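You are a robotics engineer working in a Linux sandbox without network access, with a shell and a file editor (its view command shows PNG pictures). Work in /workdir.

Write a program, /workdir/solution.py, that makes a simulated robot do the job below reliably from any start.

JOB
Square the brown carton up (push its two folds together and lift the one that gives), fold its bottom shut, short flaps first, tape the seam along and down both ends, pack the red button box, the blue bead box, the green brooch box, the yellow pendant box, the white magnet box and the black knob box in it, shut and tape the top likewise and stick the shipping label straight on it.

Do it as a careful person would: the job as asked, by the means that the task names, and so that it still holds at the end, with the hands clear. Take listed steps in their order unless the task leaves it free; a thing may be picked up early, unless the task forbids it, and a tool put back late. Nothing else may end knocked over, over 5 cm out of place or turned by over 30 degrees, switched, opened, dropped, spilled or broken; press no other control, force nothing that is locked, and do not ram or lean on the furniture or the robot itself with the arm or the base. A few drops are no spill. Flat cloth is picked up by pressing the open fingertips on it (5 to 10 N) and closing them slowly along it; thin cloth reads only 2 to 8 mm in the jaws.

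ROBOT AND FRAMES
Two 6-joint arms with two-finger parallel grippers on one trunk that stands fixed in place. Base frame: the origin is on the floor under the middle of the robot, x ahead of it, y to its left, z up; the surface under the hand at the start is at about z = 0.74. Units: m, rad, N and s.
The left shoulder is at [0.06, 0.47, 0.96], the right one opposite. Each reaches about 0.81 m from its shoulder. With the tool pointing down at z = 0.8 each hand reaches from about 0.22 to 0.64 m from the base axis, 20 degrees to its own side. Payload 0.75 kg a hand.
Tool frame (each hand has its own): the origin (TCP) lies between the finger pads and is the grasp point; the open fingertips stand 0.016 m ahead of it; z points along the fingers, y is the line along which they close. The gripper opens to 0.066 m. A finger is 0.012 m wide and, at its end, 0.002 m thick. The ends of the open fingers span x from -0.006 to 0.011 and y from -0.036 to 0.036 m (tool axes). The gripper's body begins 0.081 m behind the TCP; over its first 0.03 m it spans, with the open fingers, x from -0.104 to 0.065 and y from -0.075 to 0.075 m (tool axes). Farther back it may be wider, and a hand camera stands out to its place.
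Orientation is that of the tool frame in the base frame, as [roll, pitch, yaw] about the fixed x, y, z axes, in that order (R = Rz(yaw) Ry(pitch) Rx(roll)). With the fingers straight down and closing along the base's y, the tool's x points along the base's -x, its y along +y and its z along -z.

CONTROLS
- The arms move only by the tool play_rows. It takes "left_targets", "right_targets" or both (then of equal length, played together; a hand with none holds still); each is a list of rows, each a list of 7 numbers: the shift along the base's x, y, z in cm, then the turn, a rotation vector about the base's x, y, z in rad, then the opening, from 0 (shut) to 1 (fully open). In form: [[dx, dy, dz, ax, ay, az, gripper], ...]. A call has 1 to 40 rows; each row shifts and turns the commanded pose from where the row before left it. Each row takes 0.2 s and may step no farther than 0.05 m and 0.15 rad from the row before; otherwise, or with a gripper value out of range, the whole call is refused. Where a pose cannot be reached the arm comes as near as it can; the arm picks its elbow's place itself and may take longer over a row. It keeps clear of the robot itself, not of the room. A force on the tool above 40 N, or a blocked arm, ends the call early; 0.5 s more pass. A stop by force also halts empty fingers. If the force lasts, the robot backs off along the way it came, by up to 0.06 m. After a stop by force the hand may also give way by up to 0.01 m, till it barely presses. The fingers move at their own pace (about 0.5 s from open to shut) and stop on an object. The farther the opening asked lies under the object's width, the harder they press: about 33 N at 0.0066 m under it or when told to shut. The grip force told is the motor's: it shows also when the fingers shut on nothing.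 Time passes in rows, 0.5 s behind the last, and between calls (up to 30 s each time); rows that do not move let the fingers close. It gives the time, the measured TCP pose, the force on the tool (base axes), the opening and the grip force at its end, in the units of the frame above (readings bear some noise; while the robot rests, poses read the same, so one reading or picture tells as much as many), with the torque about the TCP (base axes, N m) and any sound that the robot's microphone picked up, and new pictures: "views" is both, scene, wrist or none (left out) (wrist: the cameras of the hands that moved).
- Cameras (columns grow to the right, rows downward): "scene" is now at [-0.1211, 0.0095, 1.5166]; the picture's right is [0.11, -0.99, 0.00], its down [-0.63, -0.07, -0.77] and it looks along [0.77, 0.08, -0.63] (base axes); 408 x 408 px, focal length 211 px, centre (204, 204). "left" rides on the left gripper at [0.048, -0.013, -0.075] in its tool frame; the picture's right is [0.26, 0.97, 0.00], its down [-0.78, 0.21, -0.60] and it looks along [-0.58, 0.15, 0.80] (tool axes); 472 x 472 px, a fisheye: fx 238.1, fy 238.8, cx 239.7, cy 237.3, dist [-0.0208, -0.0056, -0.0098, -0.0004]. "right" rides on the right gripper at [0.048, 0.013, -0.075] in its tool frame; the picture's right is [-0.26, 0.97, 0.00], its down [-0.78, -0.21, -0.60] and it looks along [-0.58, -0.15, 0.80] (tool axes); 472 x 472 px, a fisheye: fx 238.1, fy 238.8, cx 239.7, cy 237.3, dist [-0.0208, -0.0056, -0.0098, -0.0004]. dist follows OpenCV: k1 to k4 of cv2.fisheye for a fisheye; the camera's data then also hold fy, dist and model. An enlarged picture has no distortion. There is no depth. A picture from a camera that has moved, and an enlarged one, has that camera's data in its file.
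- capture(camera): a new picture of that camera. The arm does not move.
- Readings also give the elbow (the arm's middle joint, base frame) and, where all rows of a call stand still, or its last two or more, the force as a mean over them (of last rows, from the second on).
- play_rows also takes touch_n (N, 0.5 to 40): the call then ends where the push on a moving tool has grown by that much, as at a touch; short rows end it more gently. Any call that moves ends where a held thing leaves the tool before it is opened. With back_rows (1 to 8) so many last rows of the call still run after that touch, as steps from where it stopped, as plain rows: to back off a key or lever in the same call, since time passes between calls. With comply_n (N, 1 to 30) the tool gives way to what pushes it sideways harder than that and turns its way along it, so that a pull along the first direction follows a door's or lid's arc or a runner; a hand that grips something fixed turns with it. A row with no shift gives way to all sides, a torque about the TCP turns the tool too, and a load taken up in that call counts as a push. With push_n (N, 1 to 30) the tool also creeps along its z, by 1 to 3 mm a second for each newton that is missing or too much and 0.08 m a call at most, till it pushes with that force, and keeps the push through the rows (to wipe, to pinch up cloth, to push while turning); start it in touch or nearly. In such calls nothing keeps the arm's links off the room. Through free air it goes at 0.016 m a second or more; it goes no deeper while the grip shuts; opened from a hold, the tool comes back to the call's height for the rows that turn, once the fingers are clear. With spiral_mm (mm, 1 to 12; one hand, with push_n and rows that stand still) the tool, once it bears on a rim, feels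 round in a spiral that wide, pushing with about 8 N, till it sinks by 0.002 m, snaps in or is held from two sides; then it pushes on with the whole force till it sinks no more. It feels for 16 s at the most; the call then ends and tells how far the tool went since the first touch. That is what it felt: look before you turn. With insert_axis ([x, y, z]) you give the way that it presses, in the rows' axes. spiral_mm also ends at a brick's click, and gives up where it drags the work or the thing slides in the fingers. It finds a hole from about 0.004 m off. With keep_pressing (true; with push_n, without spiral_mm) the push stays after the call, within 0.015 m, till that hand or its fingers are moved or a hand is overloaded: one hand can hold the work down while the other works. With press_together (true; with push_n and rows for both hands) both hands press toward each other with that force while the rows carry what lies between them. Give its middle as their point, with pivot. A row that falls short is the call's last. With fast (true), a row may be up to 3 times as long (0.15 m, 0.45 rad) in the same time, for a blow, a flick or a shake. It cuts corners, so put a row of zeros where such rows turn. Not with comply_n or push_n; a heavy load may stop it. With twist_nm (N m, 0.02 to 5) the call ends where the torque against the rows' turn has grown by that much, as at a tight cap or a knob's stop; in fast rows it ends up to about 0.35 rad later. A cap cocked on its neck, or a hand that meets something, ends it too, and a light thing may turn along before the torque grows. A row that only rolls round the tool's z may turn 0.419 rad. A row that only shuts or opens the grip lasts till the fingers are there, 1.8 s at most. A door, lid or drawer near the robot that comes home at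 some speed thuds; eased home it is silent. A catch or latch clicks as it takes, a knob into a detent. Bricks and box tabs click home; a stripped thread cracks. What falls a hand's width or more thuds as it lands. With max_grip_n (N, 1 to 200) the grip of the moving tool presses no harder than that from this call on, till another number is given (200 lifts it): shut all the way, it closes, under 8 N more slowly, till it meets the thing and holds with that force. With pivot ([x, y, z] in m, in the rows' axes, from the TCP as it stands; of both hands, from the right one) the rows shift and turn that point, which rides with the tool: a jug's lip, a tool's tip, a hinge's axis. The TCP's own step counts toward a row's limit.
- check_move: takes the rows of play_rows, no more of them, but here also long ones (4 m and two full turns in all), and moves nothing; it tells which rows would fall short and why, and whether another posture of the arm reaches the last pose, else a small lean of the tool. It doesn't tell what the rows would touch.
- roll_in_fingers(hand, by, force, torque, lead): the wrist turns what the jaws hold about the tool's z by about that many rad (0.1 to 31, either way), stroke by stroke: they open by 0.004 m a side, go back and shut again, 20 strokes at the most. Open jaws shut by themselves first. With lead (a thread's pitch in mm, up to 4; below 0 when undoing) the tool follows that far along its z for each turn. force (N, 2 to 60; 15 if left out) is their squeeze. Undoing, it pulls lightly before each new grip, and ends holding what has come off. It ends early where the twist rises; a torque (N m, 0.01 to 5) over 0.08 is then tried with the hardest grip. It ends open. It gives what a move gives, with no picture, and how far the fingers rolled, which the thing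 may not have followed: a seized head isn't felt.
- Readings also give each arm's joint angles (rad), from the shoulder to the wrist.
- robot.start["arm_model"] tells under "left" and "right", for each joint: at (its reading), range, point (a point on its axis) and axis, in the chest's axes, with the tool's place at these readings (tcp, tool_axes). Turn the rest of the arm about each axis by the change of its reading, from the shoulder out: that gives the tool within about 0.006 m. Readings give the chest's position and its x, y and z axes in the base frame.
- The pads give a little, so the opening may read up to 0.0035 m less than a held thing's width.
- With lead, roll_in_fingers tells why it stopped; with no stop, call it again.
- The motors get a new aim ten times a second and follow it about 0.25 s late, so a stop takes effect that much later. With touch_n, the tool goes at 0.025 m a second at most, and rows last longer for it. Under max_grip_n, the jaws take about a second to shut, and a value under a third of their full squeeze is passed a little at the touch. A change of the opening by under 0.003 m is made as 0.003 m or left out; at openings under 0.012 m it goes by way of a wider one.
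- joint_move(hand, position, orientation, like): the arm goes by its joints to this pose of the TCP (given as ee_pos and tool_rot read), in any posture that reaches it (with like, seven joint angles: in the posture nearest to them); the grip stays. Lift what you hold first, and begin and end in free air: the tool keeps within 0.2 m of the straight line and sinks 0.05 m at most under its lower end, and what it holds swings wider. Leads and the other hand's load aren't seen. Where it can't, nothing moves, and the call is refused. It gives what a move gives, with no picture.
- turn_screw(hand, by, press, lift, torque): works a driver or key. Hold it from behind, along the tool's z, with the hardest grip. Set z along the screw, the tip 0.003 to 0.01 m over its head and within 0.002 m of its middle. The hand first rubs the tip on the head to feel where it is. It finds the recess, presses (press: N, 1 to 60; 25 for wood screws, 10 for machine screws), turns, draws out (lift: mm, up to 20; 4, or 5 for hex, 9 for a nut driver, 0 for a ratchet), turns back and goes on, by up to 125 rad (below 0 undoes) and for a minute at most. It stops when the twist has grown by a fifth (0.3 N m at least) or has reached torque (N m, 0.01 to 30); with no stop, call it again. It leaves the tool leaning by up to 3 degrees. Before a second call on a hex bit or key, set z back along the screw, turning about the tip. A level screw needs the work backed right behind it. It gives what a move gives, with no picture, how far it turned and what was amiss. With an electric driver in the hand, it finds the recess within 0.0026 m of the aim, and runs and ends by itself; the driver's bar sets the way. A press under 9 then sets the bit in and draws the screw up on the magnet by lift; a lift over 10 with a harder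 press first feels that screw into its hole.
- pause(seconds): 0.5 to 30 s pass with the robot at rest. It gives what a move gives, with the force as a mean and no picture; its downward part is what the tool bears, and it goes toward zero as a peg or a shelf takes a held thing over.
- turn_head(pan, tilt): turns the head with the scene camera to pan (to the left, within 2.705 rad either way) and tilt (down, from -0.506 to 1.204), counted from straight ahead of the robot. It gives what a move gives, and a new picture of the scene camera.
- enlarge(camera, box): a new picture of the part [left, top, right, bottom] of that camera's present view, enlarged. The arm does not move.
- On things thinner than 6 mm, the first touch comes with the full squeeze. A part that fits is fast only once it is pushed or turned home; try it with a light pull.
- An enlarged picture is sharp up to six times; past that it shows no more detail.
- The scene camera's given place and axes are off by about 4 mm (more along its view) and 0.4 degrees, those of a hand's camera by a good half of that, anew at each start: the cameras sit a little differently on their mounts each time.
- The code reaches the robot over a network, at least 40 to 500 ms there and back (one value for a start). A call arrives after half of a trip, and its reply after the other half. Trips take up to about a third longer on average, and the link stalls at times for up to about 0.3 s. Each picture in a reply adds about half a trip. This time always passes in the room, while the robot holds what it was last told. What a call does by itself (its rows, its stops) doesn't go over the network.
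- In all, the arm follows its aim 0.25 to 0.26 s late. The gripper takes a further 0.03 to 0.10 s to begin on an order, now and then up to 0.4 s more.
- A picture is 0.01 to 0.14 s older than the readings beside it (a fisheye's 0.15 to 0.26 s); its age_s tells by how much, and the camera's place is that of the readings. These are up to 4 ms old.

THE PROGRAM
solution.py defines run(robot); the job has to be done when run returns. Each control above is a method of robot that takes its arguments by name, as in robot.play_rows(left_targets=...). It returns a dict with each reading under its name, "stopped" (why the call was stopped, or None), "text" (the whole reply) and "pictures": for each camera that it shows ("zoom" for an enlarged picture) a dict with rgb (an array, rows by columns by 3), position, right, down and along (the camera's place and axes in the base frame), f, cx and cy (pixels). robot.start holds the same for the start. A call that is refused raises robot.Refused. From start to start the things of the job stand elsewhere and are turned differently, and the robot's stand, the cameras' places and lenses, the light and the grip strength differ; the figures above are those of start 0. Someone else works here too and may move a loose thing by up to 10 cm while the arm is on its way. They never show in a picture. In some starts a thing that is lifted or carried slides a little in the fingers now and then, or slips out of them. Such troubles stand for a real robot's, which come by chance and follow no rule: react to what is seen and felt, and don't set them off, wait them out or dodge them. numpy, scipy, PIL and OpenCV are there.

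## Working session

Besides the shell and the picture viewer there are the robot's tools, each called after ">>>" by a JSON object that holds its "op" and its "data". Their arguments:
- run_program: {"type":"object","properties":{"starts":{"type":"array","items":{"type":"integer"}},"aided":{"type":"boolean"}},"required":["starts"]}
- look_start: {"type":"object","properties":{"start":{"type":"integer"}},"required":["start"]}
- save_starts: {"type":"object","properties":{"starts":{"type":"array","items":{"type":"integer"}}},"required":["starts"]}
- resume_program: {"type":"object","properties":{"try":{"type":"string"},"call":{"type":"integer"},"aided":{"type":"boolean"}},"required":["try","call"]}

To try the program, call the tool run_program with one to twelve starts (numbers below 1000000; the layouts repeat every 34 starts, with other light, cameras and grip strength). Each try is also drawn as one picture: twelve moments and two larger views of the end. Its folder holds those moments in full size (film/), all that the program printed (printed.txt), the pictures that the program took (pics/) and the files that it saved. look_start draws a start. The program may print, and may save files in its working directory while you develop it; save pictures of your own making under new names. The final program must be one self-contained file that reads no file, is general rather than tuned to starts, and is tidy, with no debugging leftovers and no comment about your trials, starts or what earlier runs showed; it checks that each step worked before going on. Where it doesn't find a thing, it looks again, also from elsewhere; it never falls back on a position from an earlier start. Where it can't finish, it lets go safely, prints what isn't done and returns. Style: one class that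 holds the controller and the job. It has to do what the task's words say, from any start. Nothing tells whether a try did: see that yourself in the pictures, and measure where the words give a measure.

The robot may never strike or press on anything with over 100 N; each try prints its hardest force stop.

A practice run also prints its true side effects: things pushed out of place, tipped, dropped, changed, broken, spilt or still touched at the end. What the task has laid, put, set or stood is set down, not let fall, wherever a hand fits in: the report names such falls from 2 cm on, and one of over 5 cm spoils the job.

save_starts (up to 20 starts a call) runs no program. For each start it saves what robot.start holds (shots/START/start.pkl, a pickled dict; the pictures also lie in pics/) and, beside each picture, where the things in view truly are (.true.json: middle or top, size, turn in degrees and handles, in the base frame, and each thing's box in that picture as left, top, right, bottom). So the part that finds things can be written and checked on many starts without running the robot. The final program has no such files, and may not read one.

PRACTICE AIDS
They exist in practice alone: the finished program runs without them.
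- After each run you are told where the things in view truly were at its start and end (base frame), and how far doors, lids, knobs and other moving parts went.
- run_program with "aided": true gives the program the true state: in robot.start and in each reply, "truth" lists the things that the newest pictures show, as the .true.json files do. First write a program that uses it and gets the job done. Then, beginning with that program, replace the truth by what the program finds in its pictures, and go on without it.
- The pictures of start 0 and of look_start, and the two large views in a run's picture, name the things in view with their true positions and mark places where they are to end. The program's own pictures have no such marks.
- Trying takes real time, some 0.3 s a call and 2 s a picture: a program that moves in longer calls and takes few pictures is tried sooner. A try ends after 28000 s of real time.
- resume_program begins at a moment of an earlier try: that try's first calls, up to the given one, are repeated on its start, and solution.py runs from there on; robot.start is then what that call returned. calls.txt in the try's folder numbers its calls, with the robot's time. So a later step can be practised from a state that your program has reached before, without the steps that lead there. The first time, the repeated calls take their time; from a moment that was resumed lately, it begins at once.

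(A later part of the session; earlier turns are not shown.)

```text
start 242: the program ran to its end; ended at 962 s after 487 calls; force stops 0; side effects: none; picture: runs/105_start242/film.png
truly, at the start (base frame, m): brown carton middle [0.466, 0.1, 0.742], turned -90.0 degrees; red button box middle [0.395, 0.397, 0.769], turned -87.0 degrees; brown carton inside top [0.423, 0.1, 0.818], turned -90.0 degrees; blue bead box middle [0.395, 0.303, 0.769], turned -94.0 degrees; green brooch box middle [0.485, 0.397, 0.769], turned -89.0 degrees; yellow pendant box middle [0.485, 0.303, 0.769], turned -87.0 degrees; white magnet box middle [0.575, 0.397, 0.769], turned -94.0 degrees; black knob box middle [0.575, 0.303, 0.769], turned -89.0 degrees; shipping label middle [0.5, -0.407, 0.827], turned -90.0 degrees; brown carton back bottom flap middle [0.379, -0.05, 0.751], turned to 0.0 degrees (shut 90.0, open 0.0); brown carton front bottom flap middle [0.379, 0.1, 0.742], turned to 0.0 degrees (shut 90.0, open 0.0); brown carton left bottom flap middle [0.383, 0.13, 0.748], turned to 0.0 degrees (shut 90.0, open 0.0); brown carton back wall middle [0.466, -0.05, 0.751], turned to 178.0 degrees (shut 90.0, open 0.0); brown carton left wall middle [0.465, 0.13, 0.748], turned to 2.0 degrees (shut 90.0, open 0.0); order board middle [0.485, 0.35, 0.746], turned -90.0 degrees; brown carton back top flap middle [0.552, -0.05, 0.751], turned to 0.0 degrees (shut 90.0, open 0.0)
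truly, at the end (base frame, m): brown carton middle [0.463, 0.05, 0.79], turned -40.0 degrees; black knob box middle [0.394, -0.04, 0.76], turned -129.0 degrees; shipping label middle [0.395, -0.031, 0.84], turned -129.0 degrees; brown carton back top flap middle [0.393, -0.041, 0.838], turned to 90.3 degrees (shut 90.0, open 0.0); brown carton right top flap middle [0.468, -0.055, 0.834], turned to 89.9 degrees (shut 90.0, open 0.0); red tape gun middle [0.513, -0.259, 0.781], turned 0.0 degrees; brown carton back wall middle [0.368, -0.071, 0.79], turned to 91.8 degrees (shut 90.0, open 0.0); order board middle [0.485, 0.35, 0.746], turned -90.0 degrees; brown carton right wall middle [0.498, -0.079, 0.79], turned to 88.2 degrees (shut 90.0, open 0.0); tape board middle [0.505, -0.335, 0.746], turned -90.0 degrees; brown carton left top flap middle [0.364, 0.035, 0.834], turned to 89.9 degrees (shut 90.0, open 0.0); label feeder middle [0.526, -0.407, 0.789], turned -90.0 degrees; brown carton front top flap middle [0.439, 0.021, 0.838], turned to 90.2 degrees (shut 90.0, open 0.0); brown carton left wall middle [0.334, 0.058, 0.79], turned to 88.2 degrees (shut 90.0, open 0.0)
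truly, parts that move: brown carton back bottom flap turns from 90 (shut) to 0 (open) degrees: 0 at the start, -1.6 to 90.3 on the way, 90 at the end; brown carton front bottom flap turns from 90 (shut) to 0 (open) degrees: 0 at the start, -0.3 to 90.3 on the way, 90 at the end; brown carton left bottom flap turns from 90 (shut) to 0 (open) degrees: 0 at the start, 0 to 105.5 on the way, 89.7 at the end; brown carton back wall turns from 90 (shut) to 0 (open) degrees: 178 at the start, 45 to 178 on the way, 91.8 at the end; brown carton left wall turns from 90 (shut) to 0 (open) degrees: 2 at the start, 2 to 135 on the way, 88.2 at the end; brown carton back top flap turns from 90 (shut) to 0 (open) degrees: 0 at the start, -72.8 to 90.3 on the way, 90.3 at the end; brown carton left top flap turns from 90 (shut) to 0 (open) degrees: 0 at the start, 0 to 105.4 on the way, 89.9 at the end; brown carton front top flap turns from 90 (shut) to 0 (open) degrees: 0 at the start, -70.2 to 90.3 on the way, 90.2 at the end

start 243: the program ran to its end; ended at 1431 s after 642 calls; force stops 0; side effects: none; picture: runs/105_start243/film.png
truly, at the start (base frame, m): brown carton middle [0.427, 0.058, 0.742], turned -77.0 degrees; red button box middle [0.347, 0.351, 0.769], turned -88.0 degrees; brown carton inside top [0.386, 0.049, 0.818], turned -77.0 degrees; blue bead box middle [0.345, 0.257, 0.769], turned -95.0 degrees; green brooch box middle [0.437, 0.349, 0.769], turned -90.0 degrees; yellow pendant box middle [0.435, 0.255, 0.769], turned -88.0 degrees; white magnet box middle [0.527, 0.347, 0.769], turned -95.0 degrees; black knob box middle [0.525, 0.253, 0.769], turned -90.0 degrees; shipping label middle [0.428, -0.473, 0.827],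 turned -89.0 degrees; brown carton front bottom flap middle [0.343, 0.038, 0.742], turned to 0.0 degrees (shut 90.0, open 0.0); brown carton left bottom flap middle [0.34, 0.069, 0.748], turned to 0.0 degrees (shut 90.0, open 0.0); brown carton back bottom flap middle [0.378, -0.107, 0.751], turned to 0.0 degrees (shut 90.0, open 0.0); brown carton left wall middle [0.42, 0.088, 0.748], turned to 2.0 degrees (shut 90.0, open 0.0); brown carton back wall middle [0.462, -0.087, 0.751], turned to 178.0 degrees (shut 90.0, open 0.0); brown carton left top flap middle [0.5, 0.107, 0.748], turned to 0.0 degrees (shut 90.0, open 0.0); brown carton front top flap middle [0.511, 0.079, 0.742], turned to 0.0 degrees (shut 90.0, open 0.0)
truly, at the end (base frame, m): brown carton middle [0.463, 0.052, 0.79], turned -38.0 degrees; black knob box middle [0.395, -0.042, 0.76], turned -127.0 degrees; shipping label middle [0.402, -0.027, 0.84], turned -127.0 degrees; red tape gun middle [0.443, -0.326, 0.781], turned -1.0 degrees; brown carton back top flap middle [0.394, -0.041, 0.838], turned to 90.3 degrees (shut 90.0, open 0.0); order board middle [0.436, 0.302, 0.746], turned -91.0 degrees; brown carton right top flap middle [0.47, -0.053, 0.834], turned to 90.0 degrees (shut 90.0, open 0.0); brown carton back wall middle [0.371, -0.071, 0.79], turned to 91.4 degrees (shut 90.0, open 0.0); brown carton right wall middle [0.501, -0.076, 0.79], turned to 88.6 degrees (shut 90.0, open 0.0); brown carton left top flap middle [0.363, 0.034, 0.834], turned to 90.0 degrees (shut 90.0, open 0.0); tape board middle [0.432, -0.401, 0.746], turned -89.0 degrees; brown carton front top flap middle [0.439, 0.022, 0.838], turned to 90.2 degrees (shut 90.0, open 0.0); brown carton left wall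 middle [0.333, 0.057, 0.79], turned to 88.6 degrees (shut 90.0, open 0.0); label feeder middle [0.454, -0.473, 0.789], turned -89.0 degrees; carton leaflet middle [0.709, 0.073, 0.873], turned -89.0 degrees; orange t-shirt middle [0.659, 0.521, 0.775], its own corners (two of the hem, then the upper outer ends) [[0.579, 0.526, 0.742], [0.656, 0.545, 0.741], [0.676, 0.422, 0.741], [0.599, 0.593, 0.743]], the middle of its top edge [0.752, 0.469, 0.742], 18% lying open
truly, parts that move: brown carton front bottom flap turns from 90 (shut) to 0 (open) degrees: 0 at the start, 0 to 90.3 on the way, 90 at the end; brown carton left bottom flap turns from 90 (shut) to 0 (open) degrees: 0 at the start, 0 to 107.8 on the way, 89.7 at the end; brown carton back bottom flap turns from 90 (shut) to 0 (open) degrees: 0 at the start, -1.7 to 90.3 on the way, 90 at the end; brown carton left wall turns from 90 (shut) to 0 (open) degrees: 2 at the start, 2 to 135 on the way, 88.6 at the end; brown carton back wall turns from 90 (shut) to 0 (open) degrees: 178 at the start, 45 to 178 on the way, 91.4 at the end; brown carton left top flap turns from 90 (shut) to 0 (open) degrees: 0 at the start, 0 to 107.5 on the way, 90 at the end; brown carton front top flap turns from 90 (shut) to 0 (open) degrees: 0 at the start, -70.6 to 90.3 on the way, 90.2 at the end; brown carton back top flap turns from 90 (shut) to 0 (open) degrees: 0 at the start, -70 to 90.3 on the way, 90.3 at the end

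start 244: the program ran to its end; ended at 1080 s after 518 calls; force stops 0; side effects: none; picture: runs/105_start244/film.png
truly, at the start (base frame, m): brown carton middle [0.447, 0.056, 0.742], turned -103.0 degrees; red button box middle [0.396, 0.338, 0.769], turned -82.0 degrees; brown carton inside top [0.406, 0.065, 0.818], turned -103.0 degrees; blue bead box middle [0.404, 0.244, 0.769], turned -89.0 degrees; green brooch box middle [0.485, 0.346, 0.769], turned -84.0 degrees; yellow pendant box middle [0.494, 0.252, 0.769], turned -82.0 degrees; white magnet box middle [0.575, 0.354, 0.769], turned -89.0 degrees; black knob box middle [0.583, 0.26, 0.769], turned -84.0 degrees; shipping label middle [0.483, -0.435, 0.827], turned -91.0 degrees; brown carton back bottom flap middle [0.329, -0.071, 0.751], turned to 0.0 degrees (shut 90.0, open 0.0); brown carton back wall middle [0.413, -0.09, 0.751], turned to 178.0 degrees (shut 90.0, open 0.0); brown carton back top flap middle [0.497, -0.11, 0.751], turned to 0.0 degrees (shut 90.0, open 0.0); brown carton front bottom flap middle [0.363, 0.075, 0.742], turned to 0.0 degrees (shut 90.0, open 0.0); order board middle [0.489, 0.299, 0.746], turned -85.0 degrees; brown carton left bottom flap middle [0.374, 0.104, 0.748], turned to 0.0 degrees (shut 90.0, open 0.0); brown carton left wall middle [0.454, 0.085, 0.748], turned to 2.0 degrees (shut 90.0, open 0.0)
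truly, at the end (base frame, m): brown carton middle [0.469, 0.051, 0.79], turned -39.0 degrees; black knob box middle [0.397, -0.038, 0.76], turned -129.0 degrees; shipping label middle [0.403, -0.036, 0.84], turned -130.0 degrees; brown carton back top flap middle [0.399, -0.041, 0.838], turned to 90.2 degrees (shut 90.0, open 0.0); red tape gun middle [0.494, -0.292, 0.781], turned 0.0 degrees; brown carton right top flap middle [0.475, -0.054, 0.834], turned to 89.9 degrees (shut 90.0, open 0.0); brown carton back wall middle [0.375, -0.07, 0.79], turned to 91.6 degrees (shut 90.0, open 0.0); order board middle [0.489, 0.299, 0.746], turned -85.0 degrees; brown carton right wall middle [0.505, -0.077, 0.79], turned to 88.4 degrees (shut 90.0, open 0.0); tape board middle [0.489, -0.363, 0.746], turned -91.0 degrees; brown carton left top flap middle [0.369, 0.035, 0.834], turned to 89.9 degrees (shut 90.0, open 0.0); label feeder middle [0.509, -0.435, 0.789], turned -91.0 degrees; brown carton front top flap middle [0.445, 0.022, 0.838], turned to 90.2 degrees (shut 90.0, open 0.0); brown carton left wall middle [0.339, 0.058, 0.79], turned to 88.4 degrees (shut 90.0, open 0.0); brown carton left bottom flap middle [0.369, 0.035, 0.745], turned to 89.7 degrees (shut 90.0, open 0.0)
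truly, parts that move: brown carton back bottom flap turns from 90 (shut) to 0 (open) degrees: 0 at the start, -1.6 to 90.3 on the way, 90 at the end; brown carton back wall turns from 90 (shut) to 0 (open) degrees: 178 at the start, 45 to 178 on the way, 91.6 at the end; brown carton back top flap turns from 90 (shut) to 0 (open) degrees: 0 at the start, -68.9 to 90.3 on the way, 90.2 at the end; brown carton front bottom flap turns from 90 (shut) to 0 (open) degrees: 0 at the start, -0.9 to 90.3 on the way, 90 at the end; brown carton left bottom flap turns from 90 (shut) to 0 (open) degrees: 0 at the start, 0 to 108.8 on the way, 89.7 at the end; brown carton left wall turns from 90 (shut) to 0 (open) degrees: 2 at the start, 2 to 135 on the way, 88.4 at the end; brown carton left top flap turns from 90 (shut) to 0 (open) degrees: 0 at the start, 0 to 107.3 on the way, 89.9 at the end; brown carton front top flap turns from 90 (shut) to 0 (open) degrees: 0 at the start, -68.7 to 90.3 on the way, 90.2 at the end

start 245: the program ran to its end; ended at 1028 s after 482 calls; force stops 0; side effects: none; picture: runs/105_start245/film.png
truly, at the start (base frame, m): brown carton middle [0.381, 0.035, 0.742], turned -79.0 degrees; red button box middle [0.33, 0.325, 0.769], turned -87.0 degrees; brown carton inside top [0.34, 0.027, 0.818], turned -79.0 degrees; blue bead box middle [0.329, 0.231, 0.769], turned -94.0 degrees; green brooch box middle [0.42, 0.325, 0.769], turned -89.0 degrees; yellow pendant box middle [0.419, 0.231, 0.769], turned -87.0 degrees; white magnet box middle [0.51, 0.325, 0.769], turned -94.0 degrees; black knob box middle [0.509, 0.231, 0.769], turned -89.0 degrees; shipping label middle [0.449, -0.467, 0.827], turned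 -92.0 degrees; brown carton back bottom flap middle [0.325, -0.128, 0.751], turned to 0.0 degrees (shut 90.0, open 0.0); brown carton back wall middle [0.41, -0.112, 0.751], turned to 178.0 degrees (shut 90.0, open 0.0); brown carton front bottom flap middle [0.297, 0.019, 0.742], turned to 0.0 degrees (shut 90.0, open 0.0); brown carton left bottom flap middle [0.295, 0.049, 0.748], turned to 0.0 degrees (shut 90.0, open 0.0); brown carton left wall middle [0.376, 0.065, 0.748], turned to 2.0 degrees (shut 90.0, open 0.0); brown carton back top flap middle [0.495, -0.095, 0.751], turned to 0.0 degrees (shut 90.0, open 0.0); brown carton front top flap middle [0.466, 0.052, 0.742], turned to 0.0 degrees (shut 90.0, open 0.0)
truly, at the end (base frame, m): brown carton middle [0.46, 0.049, 0.79], turned -39.0 degrees; black knob box middle [0.391, -0.042, 0.76], turned -128.0 degrees; shipping label middle [0.399, -0.031, 0.84], turned -127.0 degrees; red tape gun middle [0.463, -0.321, 0.781], turned -2.0 degrees; order board middle [0.42, 0.278, 0.746], turned -90.0 degrees; brown carton back top flap middle [0.391, -0.043, 0.838], turned to 90.3 degrees (shut 90.0, open 0.0); brown carton right top flap middle [0.466, -0.056, 0.834], turned to 90.0 degrees (shut 90.0, open 0.0); brown carton back wall middle [0.367, -0.073, 0.79], turned to 91.6 degrees (shut 90.0, open 0.0); brown carton right wall middle [0.497, -0.079, 0.79], turned to 88.4 degrees (shut 90.0, open 0.0); brown carton left top flap middle [0.361, 0.032, 0.834], turned to 90.0 degrees (shut 90.0, open 0.0); tape board middle [0.457, -0.396, 0.746], turned -92.0 degrees; brown carton left wall middle [0.33, 0.055, 0.79], turned to 88.4 degrees (shut 90.0, open 0.0); brown carton front top flap middle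 [0.436, 0.019, 0.838], turned to 90.2 degrees (shut 90.0, open 0.0); label feeder middle [0.475, -0.468, 0.789], turned -92.0 degrees; orange t-shirt middle [0.659, 0.521, 0.775], its own corners (two of the hem, then the upper outer ends) [[0.579, 0.526, 0.742], [0.656, 0.545, 0.741], [0.676, 0.422, 0.741], [0.599, 0.593, 0.743]], the middle of its top edge [0.752, 0.469, 0.742], 18% lying open
truly, parts that move: brown carton back bottom flap turns from 90 (shut) to 0 (open) degrees: 0 at the start, -1.7 to 90.3 on the way, 90 at the end; brown carton back wall turns from 90 (shut) to 0 (open) degrees: 178 at the start, 45 to 178 on the way, 91.6 at the end; brown carton front bottom flap turns from 90 (shut) to 0 (open) degrees: 0 at the start, 0 to 90.3 on the way, 90 at the end; brown carton left bottom flap turns from 90 (shut) to 0 (open) degrees: 0 at the start, 0 to 107 on the way, 89.7 at the end; brown carton left wall turns from 90 (shut) to 0 (open) degrees: 2 at the start, 2 to 135 on the way, 88.4 at the end; brown carton back top flap turns from 90 (shut) to 0 (open) degrees: 0 at the start, -69.9 to 90.3 on the way, 90.3 at the end; brown carton front top flap turns from 90 (shut) to 0 (open) degrees: 0 at the start, -70.3 to 90.3 on the way, 90.2 at the end; brown carton left top flap turns from 90 (shut) to 0 (open) degrees: 0 at the start, 0 to 107.9 on the way, 90 at the end

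start 246: the program ran to its end; ended at 964 s after 470 calls; force stops 0; side effects: none; picture: runs/105_start246/film.png
truly, at the start (base frame, m): red button box middle [0.402, 0.35, 0.769], turned -89.0 degrees; brown carton inside top [0.449, 0.055, 0.818], turned -116.0 degrees; blue bead box middle [0.399, 0.256, 0.769], turned -96.0 degrees; green brooch box middle [0.492, 0.347, 0.769], turned -91.0 degrees; yellow pendant box middle [0.489, 0.253, 0.769], turned -89.0 degrees; white magnet box middle [0.581, 0.345, 0.769], turned -96.0 degrees; black knob box middle [0.579, 0.251, 0.769], turned -91.0 degrees; shipping label middle [0.5, -0.457, 0.827], turned -90.0 degrees; brown carton back bottom flap middle [0.343, -0.06, 0.751], turned to 0.0 degrees (shut 90.0, open 0.0); brown carton back wall middle [0.42, -0.098, 0.751], turned to 178.0 degrees (shut 90.0, open 0.0); brown carton front bottom flap middle [0.41, 0.075, 0.742], turned to 0.0 degrees (shut 90.0, open 0.0); brown carton left bottom flap middle [0.426, 0.1, 0.748], turned to 0.0 degrees (shut 90.0, open 0.0); brown carton back top flap middle [0.498, -0.136, 0.751], turned to 0.0 degrees (shut 90.0, open 0.0); brown carton left wall middle [0.5, 0.063, 0.748], turned to 2.0 degrees (shut 90.0, open 0.0); brown carton front top flap middle [0.564, -0.002, 0.742], turned to 0.0 degrees (shut 90.0, open 0.0); brown carton left top flap middle [0.574, 0.027, 0.748], turned to 0.0 degrees (shut 90.0, open 0.0)
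truly, at the end (base frame, m): brown carton middle [0.466, 0.044, 0.79], turned -40.0 degrees; black knob box middle [0.398, -0.045, 0.76], turned -129.0 degrees; shipping label middle [0.401, -0.041, 0.84], turned -131.0 degrees; brown carton back top flap middle [0.395, -0.048, 0.838], turned to 90.2 degrees (shut 90.0, open 0.0); brown carton right top flap middle [0.47, -0.061, 0.834], turned to 89.9 degrees (shut 90.0, open 0.0); brown carton back wall middle [0.371, -0.077, 0.79], turned to 91.7 degrees (shut 90.0, open 0.0); red tape gun middle [0.511, -0.31, 0.781], turned 0.0 degrees; order board middle [0.49, 0.3, 0.746], turned -92.0 degrees; brown carton right wall middle [0.5, -0.085, 0.79], turned to 88.3 degrees (shut 90.0, open 0.0); brown carton left top flap middle [0.366, 0.028, 0.834], turned to 89.9 degrees (shut 90.0, open 0.0); tape board middle [0.505, -0.385, 0.746], turned -90.0 degrees; brown carton front top flap middle [0.441, 0.014, 0.838], turned to 90.2 degrees (shut 90.0, open 0.0); brown carton left wall middle [0.336, 0.052, 0.79], turned to 88.3 degrees (shut 90.0, open 0.0); label feeder middle [0.526, -0.457, 0.789], turned -90.0 degrees
truly, parts that move: brown carton back bottom flap turns from 90 (shut) to 0 (open) degrees: 0 at the start, -1.6 to 90.3 on the way, 90 at the end; brown carton back wall turns from 90 (shut) to 0 (open) degrees: 178 at the start, 45 to 178 on the way, 91.7 at the end; brown carton front bottom flap turns from 90 (shut) to 0 (open) degrees: 0 at the start, -0.7 to 90.3 on the way, 90 at the end; brown carton left bottom flap turns from 90 (shut) to 0 (open) degrees: 0 at the start, 0 to 106.1 on the way, 89.7 at the end; brown carton back top flap turns from 90 (shut) to 0 (open) degrees: 0 at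 the start, -69.8 to 90.3 on the way, 90.2 at the end; brown carton left wall turns from 90 (shut) to 0 (open) degrees: 2 at the start, 2 to 135 on the way, 88.3 at the end; brown carton front top flap turns from 90 (shut) to 0 (open) degrees: 0 at the start, -70.7 to 90.3 on the way, 90.2 at the end; brown carton left top flap turns from 90 (shut) to 0 (open) degrees: 0 at the start, 0 to 105.1 on the way, 89.9 at the end

start 247: the program ran to its end; ended at 1106 s after 465 calls; force stops 0; side effects: none; picture: runs/105_start247/film.png
truly, at the start (base frame, m): brown carton middle [0.385, 0.045, 0.742], turned -77.0 degrees; red button box middle [0.345, 0.347, 0.769], turned -87.0 degrees; brown carton inside top [0.344, 0.035, 0.818], turned -77.0 degrees; blue bead box middle [0.345, 0.253, 0.769], turned -94.0 degrees; green brooch box middle [0.435, 0.347, 0.769], turned -89.0 degrees; yellow pendant box middle [0.435, 0.253, 0.769], turned -87.0 degrees; white magnet box middle [0.525, 0.347, 0.769], turned -94.0 degrees; black knob box middle [0.525, 0.253, 0.769], turned -89.0 degrees; shipping label middle [0.431, -0.476, 0.827], turned -89.0 degrees; brown carton front bottom flap middle [0.301, 0.026, 0.742], turned to 0.0 degrees (shut 90.0, open 0.0); brown carton left bottom flap middle [0.298, 0.056, 0.748], turned to 0.0 degrees (shut 90.0, open 0.0); brown carton back bottom flap middle [0.333, -0.12, 0.751], turned to 0.0 degrees (shut 90.0, open 0.0); brown carton left wall middle [0.378, 0.074, 0.748], turned to 2.0 degrees (shut 90.0, open 0.0); brown carton back wall middle [0.417, -0.102, 0.751], turned to 178.0 degrees (shut 90.0, open 0.0); order board middle [0.435, 0.3, 0.746], turned -90.0 degrees; brown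 carton left top flap middle [0.459, 0.092, 0.748], turned to 0.0 degrees (shut 90.0, open 0.0)
truly, at the end (base frame, m): brown carton middle [0.464, 0.049, 0.79], turned -39.0 degrees; black knob box middle [0.391, -0.041, 0.76], turned -129.0 degrees; shipping label middle [0.402, -0.03, 0.84], turned -127.0 degrees; red tape gun middle [0.438, -0.324, 0.781], turned 0.0 degrees; order board middle [0.435, 0.3, 0.746], turned -90.0 degrees; brown carton back top flap middle [0.394, -0.043, 0.838], turned to 90.3 degrees (shut 90.0, open 0.0); brown carton right top flap middle [0.47, -0.056, 0.834], turned to 89.9 degrees (shut 90.0, open 0.0); brown carton back wall middle [0.37, -0.072, 0.79], turned to 91.2 degrees (shut 90.0, open 0.0); brown carton right wall middle [0.5, -0.079, 0.79], turned to 88.8 degrees (shut 90.0, open 0.0); brown carton left top flap middle [0.364, 0.032, 0.834], turned to 89.9 degrees (shut 90.0, open 0.0); tape board middle [0.434, -0.404, 0.746], turned -89.0 degrees; brown carton front top flap middle [0.44, 0.019, 0.838], turned to 90.2 degrees (shut 90.0, open 0.0); brown carton left wall middle [0.334, 0.056, 0.79], turned to 88.8 degrees (shut 90.0, open 0.0); label feeder middle [0.457, -0.476, 0.789], turned -89.0 degrees; orange t-shirt middle [0.659, 0.521, 0.775], its own corners (two of the hem, then the upper outer ends) [[0.579, 0.526, 0.742], [0.656, 0.545, 0.741], [0.676, 0.421, 0.741], [0.599, 0.593, 0.743]], the middle of its top edge [0.752, 0.469, 0.742], 18% lying open
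truly, parts that move: brown carton front bottom flap turns from 90 (shut) to 0 (open) degrees: 0 at the start, -0.1 to 90.3 on the way, 90 at the end; brown carton left bottom flap turns from 90 (shut) to 0 (open) degrees: 0 at the start, 0 to 108.4 on the way, 89.7 at the end; brown carton back bottom flap turns from 90 (shut) to 0 (open) degrees: 0 at the start, -1.7 to 90.3 on the way, 90 at the end; brown carton left wall turns from 90 (shut) to 0 (open) degrees: 2 at the start, 2 to 135 on the way, 88.8 at the end; brown carton back wall turns from 90 (shut) to 0 (open) degrees: 178 at the start, 45 to 178 on the way, 91.2 at the end; brown carton left top flap turns from 90 (shut) to 0 (open) degrees: 0 at the start, 0 to 107.9 on the way, 89.9 at the end; brown carton back top flap turns from 90 (shut) to 0 (open) degrees: 0 at the start, -68.9 to 90.3 on the way, 90.3 at the end; brown carton front top flap turns from 90 (shut) to 0 (open) degrees: 0 at the start, -67.3 to 90.3 on the way, 90.2 at the end
```

```bash
cd /workdir && cmp solution.py /tmp/final_105.py && echo same && wc solution.py && cat dev/fin.py && python3 dev/fin.py 105
```

```text
same
  2058  12707 108153 solution.py
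import sys,glob,cv2,numpy as np,os
rows=[]
for run in sorted(glob.glob(f'/workdir/runs/{sys.argv[1]}*'),key=lambda r:int(r.split('start')[-1])):
    P=sorted(glob.glob(run+'/pics/*.png'),key=lambda p:int(os.path.basename(p).split('_')[0]))
    n=lambda p:int(os.path.basename(p).split('_')[0])
    Z=[p for p in P if 'zoom' in p]; L=[p for p in P if 'left' in p and n(p)>120]
    if not L: L=[Z[-1]]
    pick=[[z for z in Z if n(z)<n(L[0])][-5], ([z for z in Z if n(z)>n(L[-1])]+Z[-1:]*2)[1], Z[-1]]
    im=np.hstack([cv2.resize(cv2.imread(p)[c:-c,c:-c],(220,220),interpolation=cv2.INTER_AREA) for p,c in zip(pick,(60,70,5))])
    cv2.putText(im,run.split('start')[-1],(4,16),0,.6,(255,255,255),2); rows.append(im)
if len(rows)%2: rows.append(rows[0]*0)
cv2.imwrite('/workdir/v.png',np.vstack([np.hstack(rows[i:i+2]) for i in range(0,len(rows),2)]))
```

View /workdir/v.png

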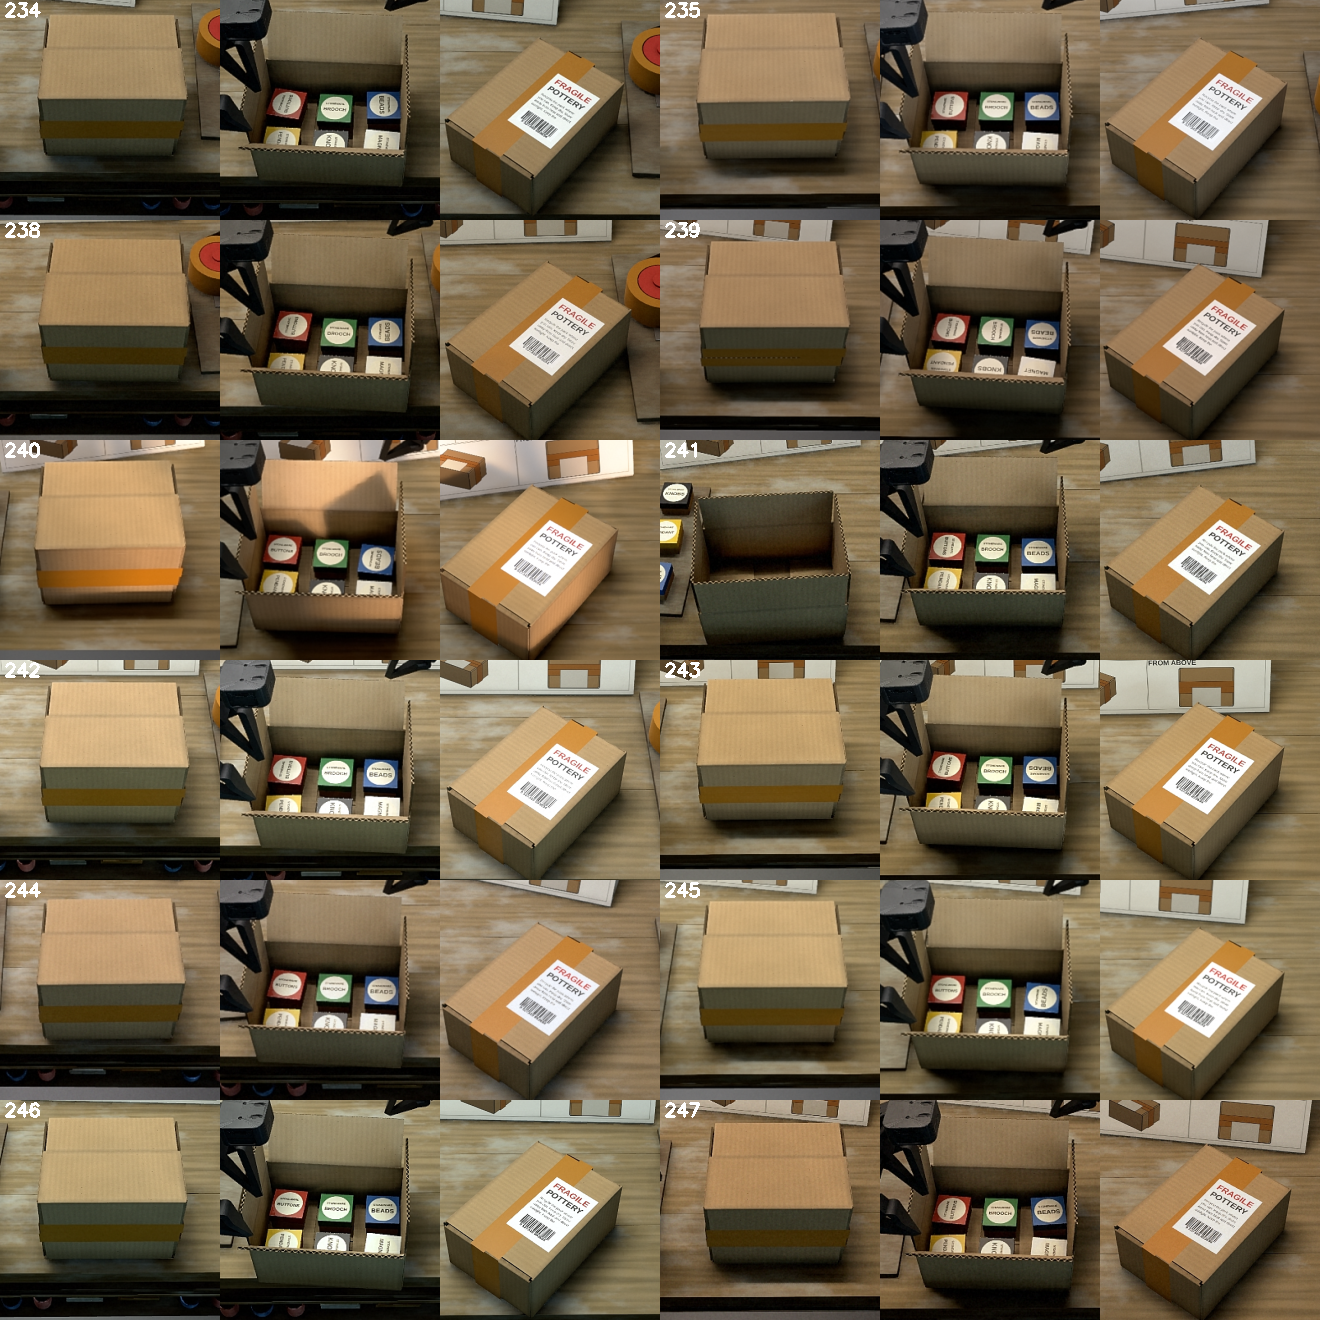

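```bash
cd /workdir && cat dev/mo.py; ls -d runs/105*; for s in 239 240 243 241; do r=$(ls -d runs/105*start$s); echo $r; cat $r/printed.txt | head; ls $r/pics/*.png | wc -l; done; r=$(ls -d runs/105*start239); head -5 $r/calls.txt; grep -ic "left the tool\|slip" runs/105*/calls.txt
```

```text
import sys,cv2,numpy as np
run='/workdir/runs/'+sys.argv[1]; S=int(sys.argv[2]); C=int(sys.argv[3])
ims=[]
for n in sys.argv[4:]:
    import glob
    p=glob.glob(f'{run}/pics/{n}_*.png')[0] if '/' not in n else '/workdir/runs/'+n
    im=cv2.resize(cv2.imread(p),(S,S),interpolation=cv2.INTER_AREA); cv2.putText(im,n[-20:],(4,16),0,.55,(255,255,255),2); ims.append(im)
while len(ims)%C: ims.append(ims[0]*0)
cv2.imwrite('/workdir/v.png',np.vstack([np.hstack(ims[i:i+C]) for i in range(0,len(ims),C)]))
runs/105_start234
runs/105_start235
runs/105_start238
runs/105_start239
runs/105_start240
runs/105_start241
runs/105_start242
runs/105_start243
runs/105_start244
runs/105_start245
runs/105_start246
runs/105_start247
runs/105_start239
124
runs/105_start240
125
runs/105_start243
129
runs/105_start241
102
1 5.8 s play_rows
2 7.0 s turn_head
3 7.3 s enlarge
4 7.7 s enlarge
5 8.1 s enlarge
runs/105_start234/calls.txt:0
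runs/105_start235/calls.txt:0
runs/105_start238/calls.txt:0
runs/105_start239/calls.txt:0
runs/105_start240/calls.txt:0
runs/105_start241/calls.txt:0
runs/105_start242/calls.txt:0
runs/105_start243/calls.txt:0
runs/105_start244/calls.txt:0
runs/105_start245/calls.txt:0
runs/105_start246/calls.txt:0
runs/105_start247/calls.txt:0
```

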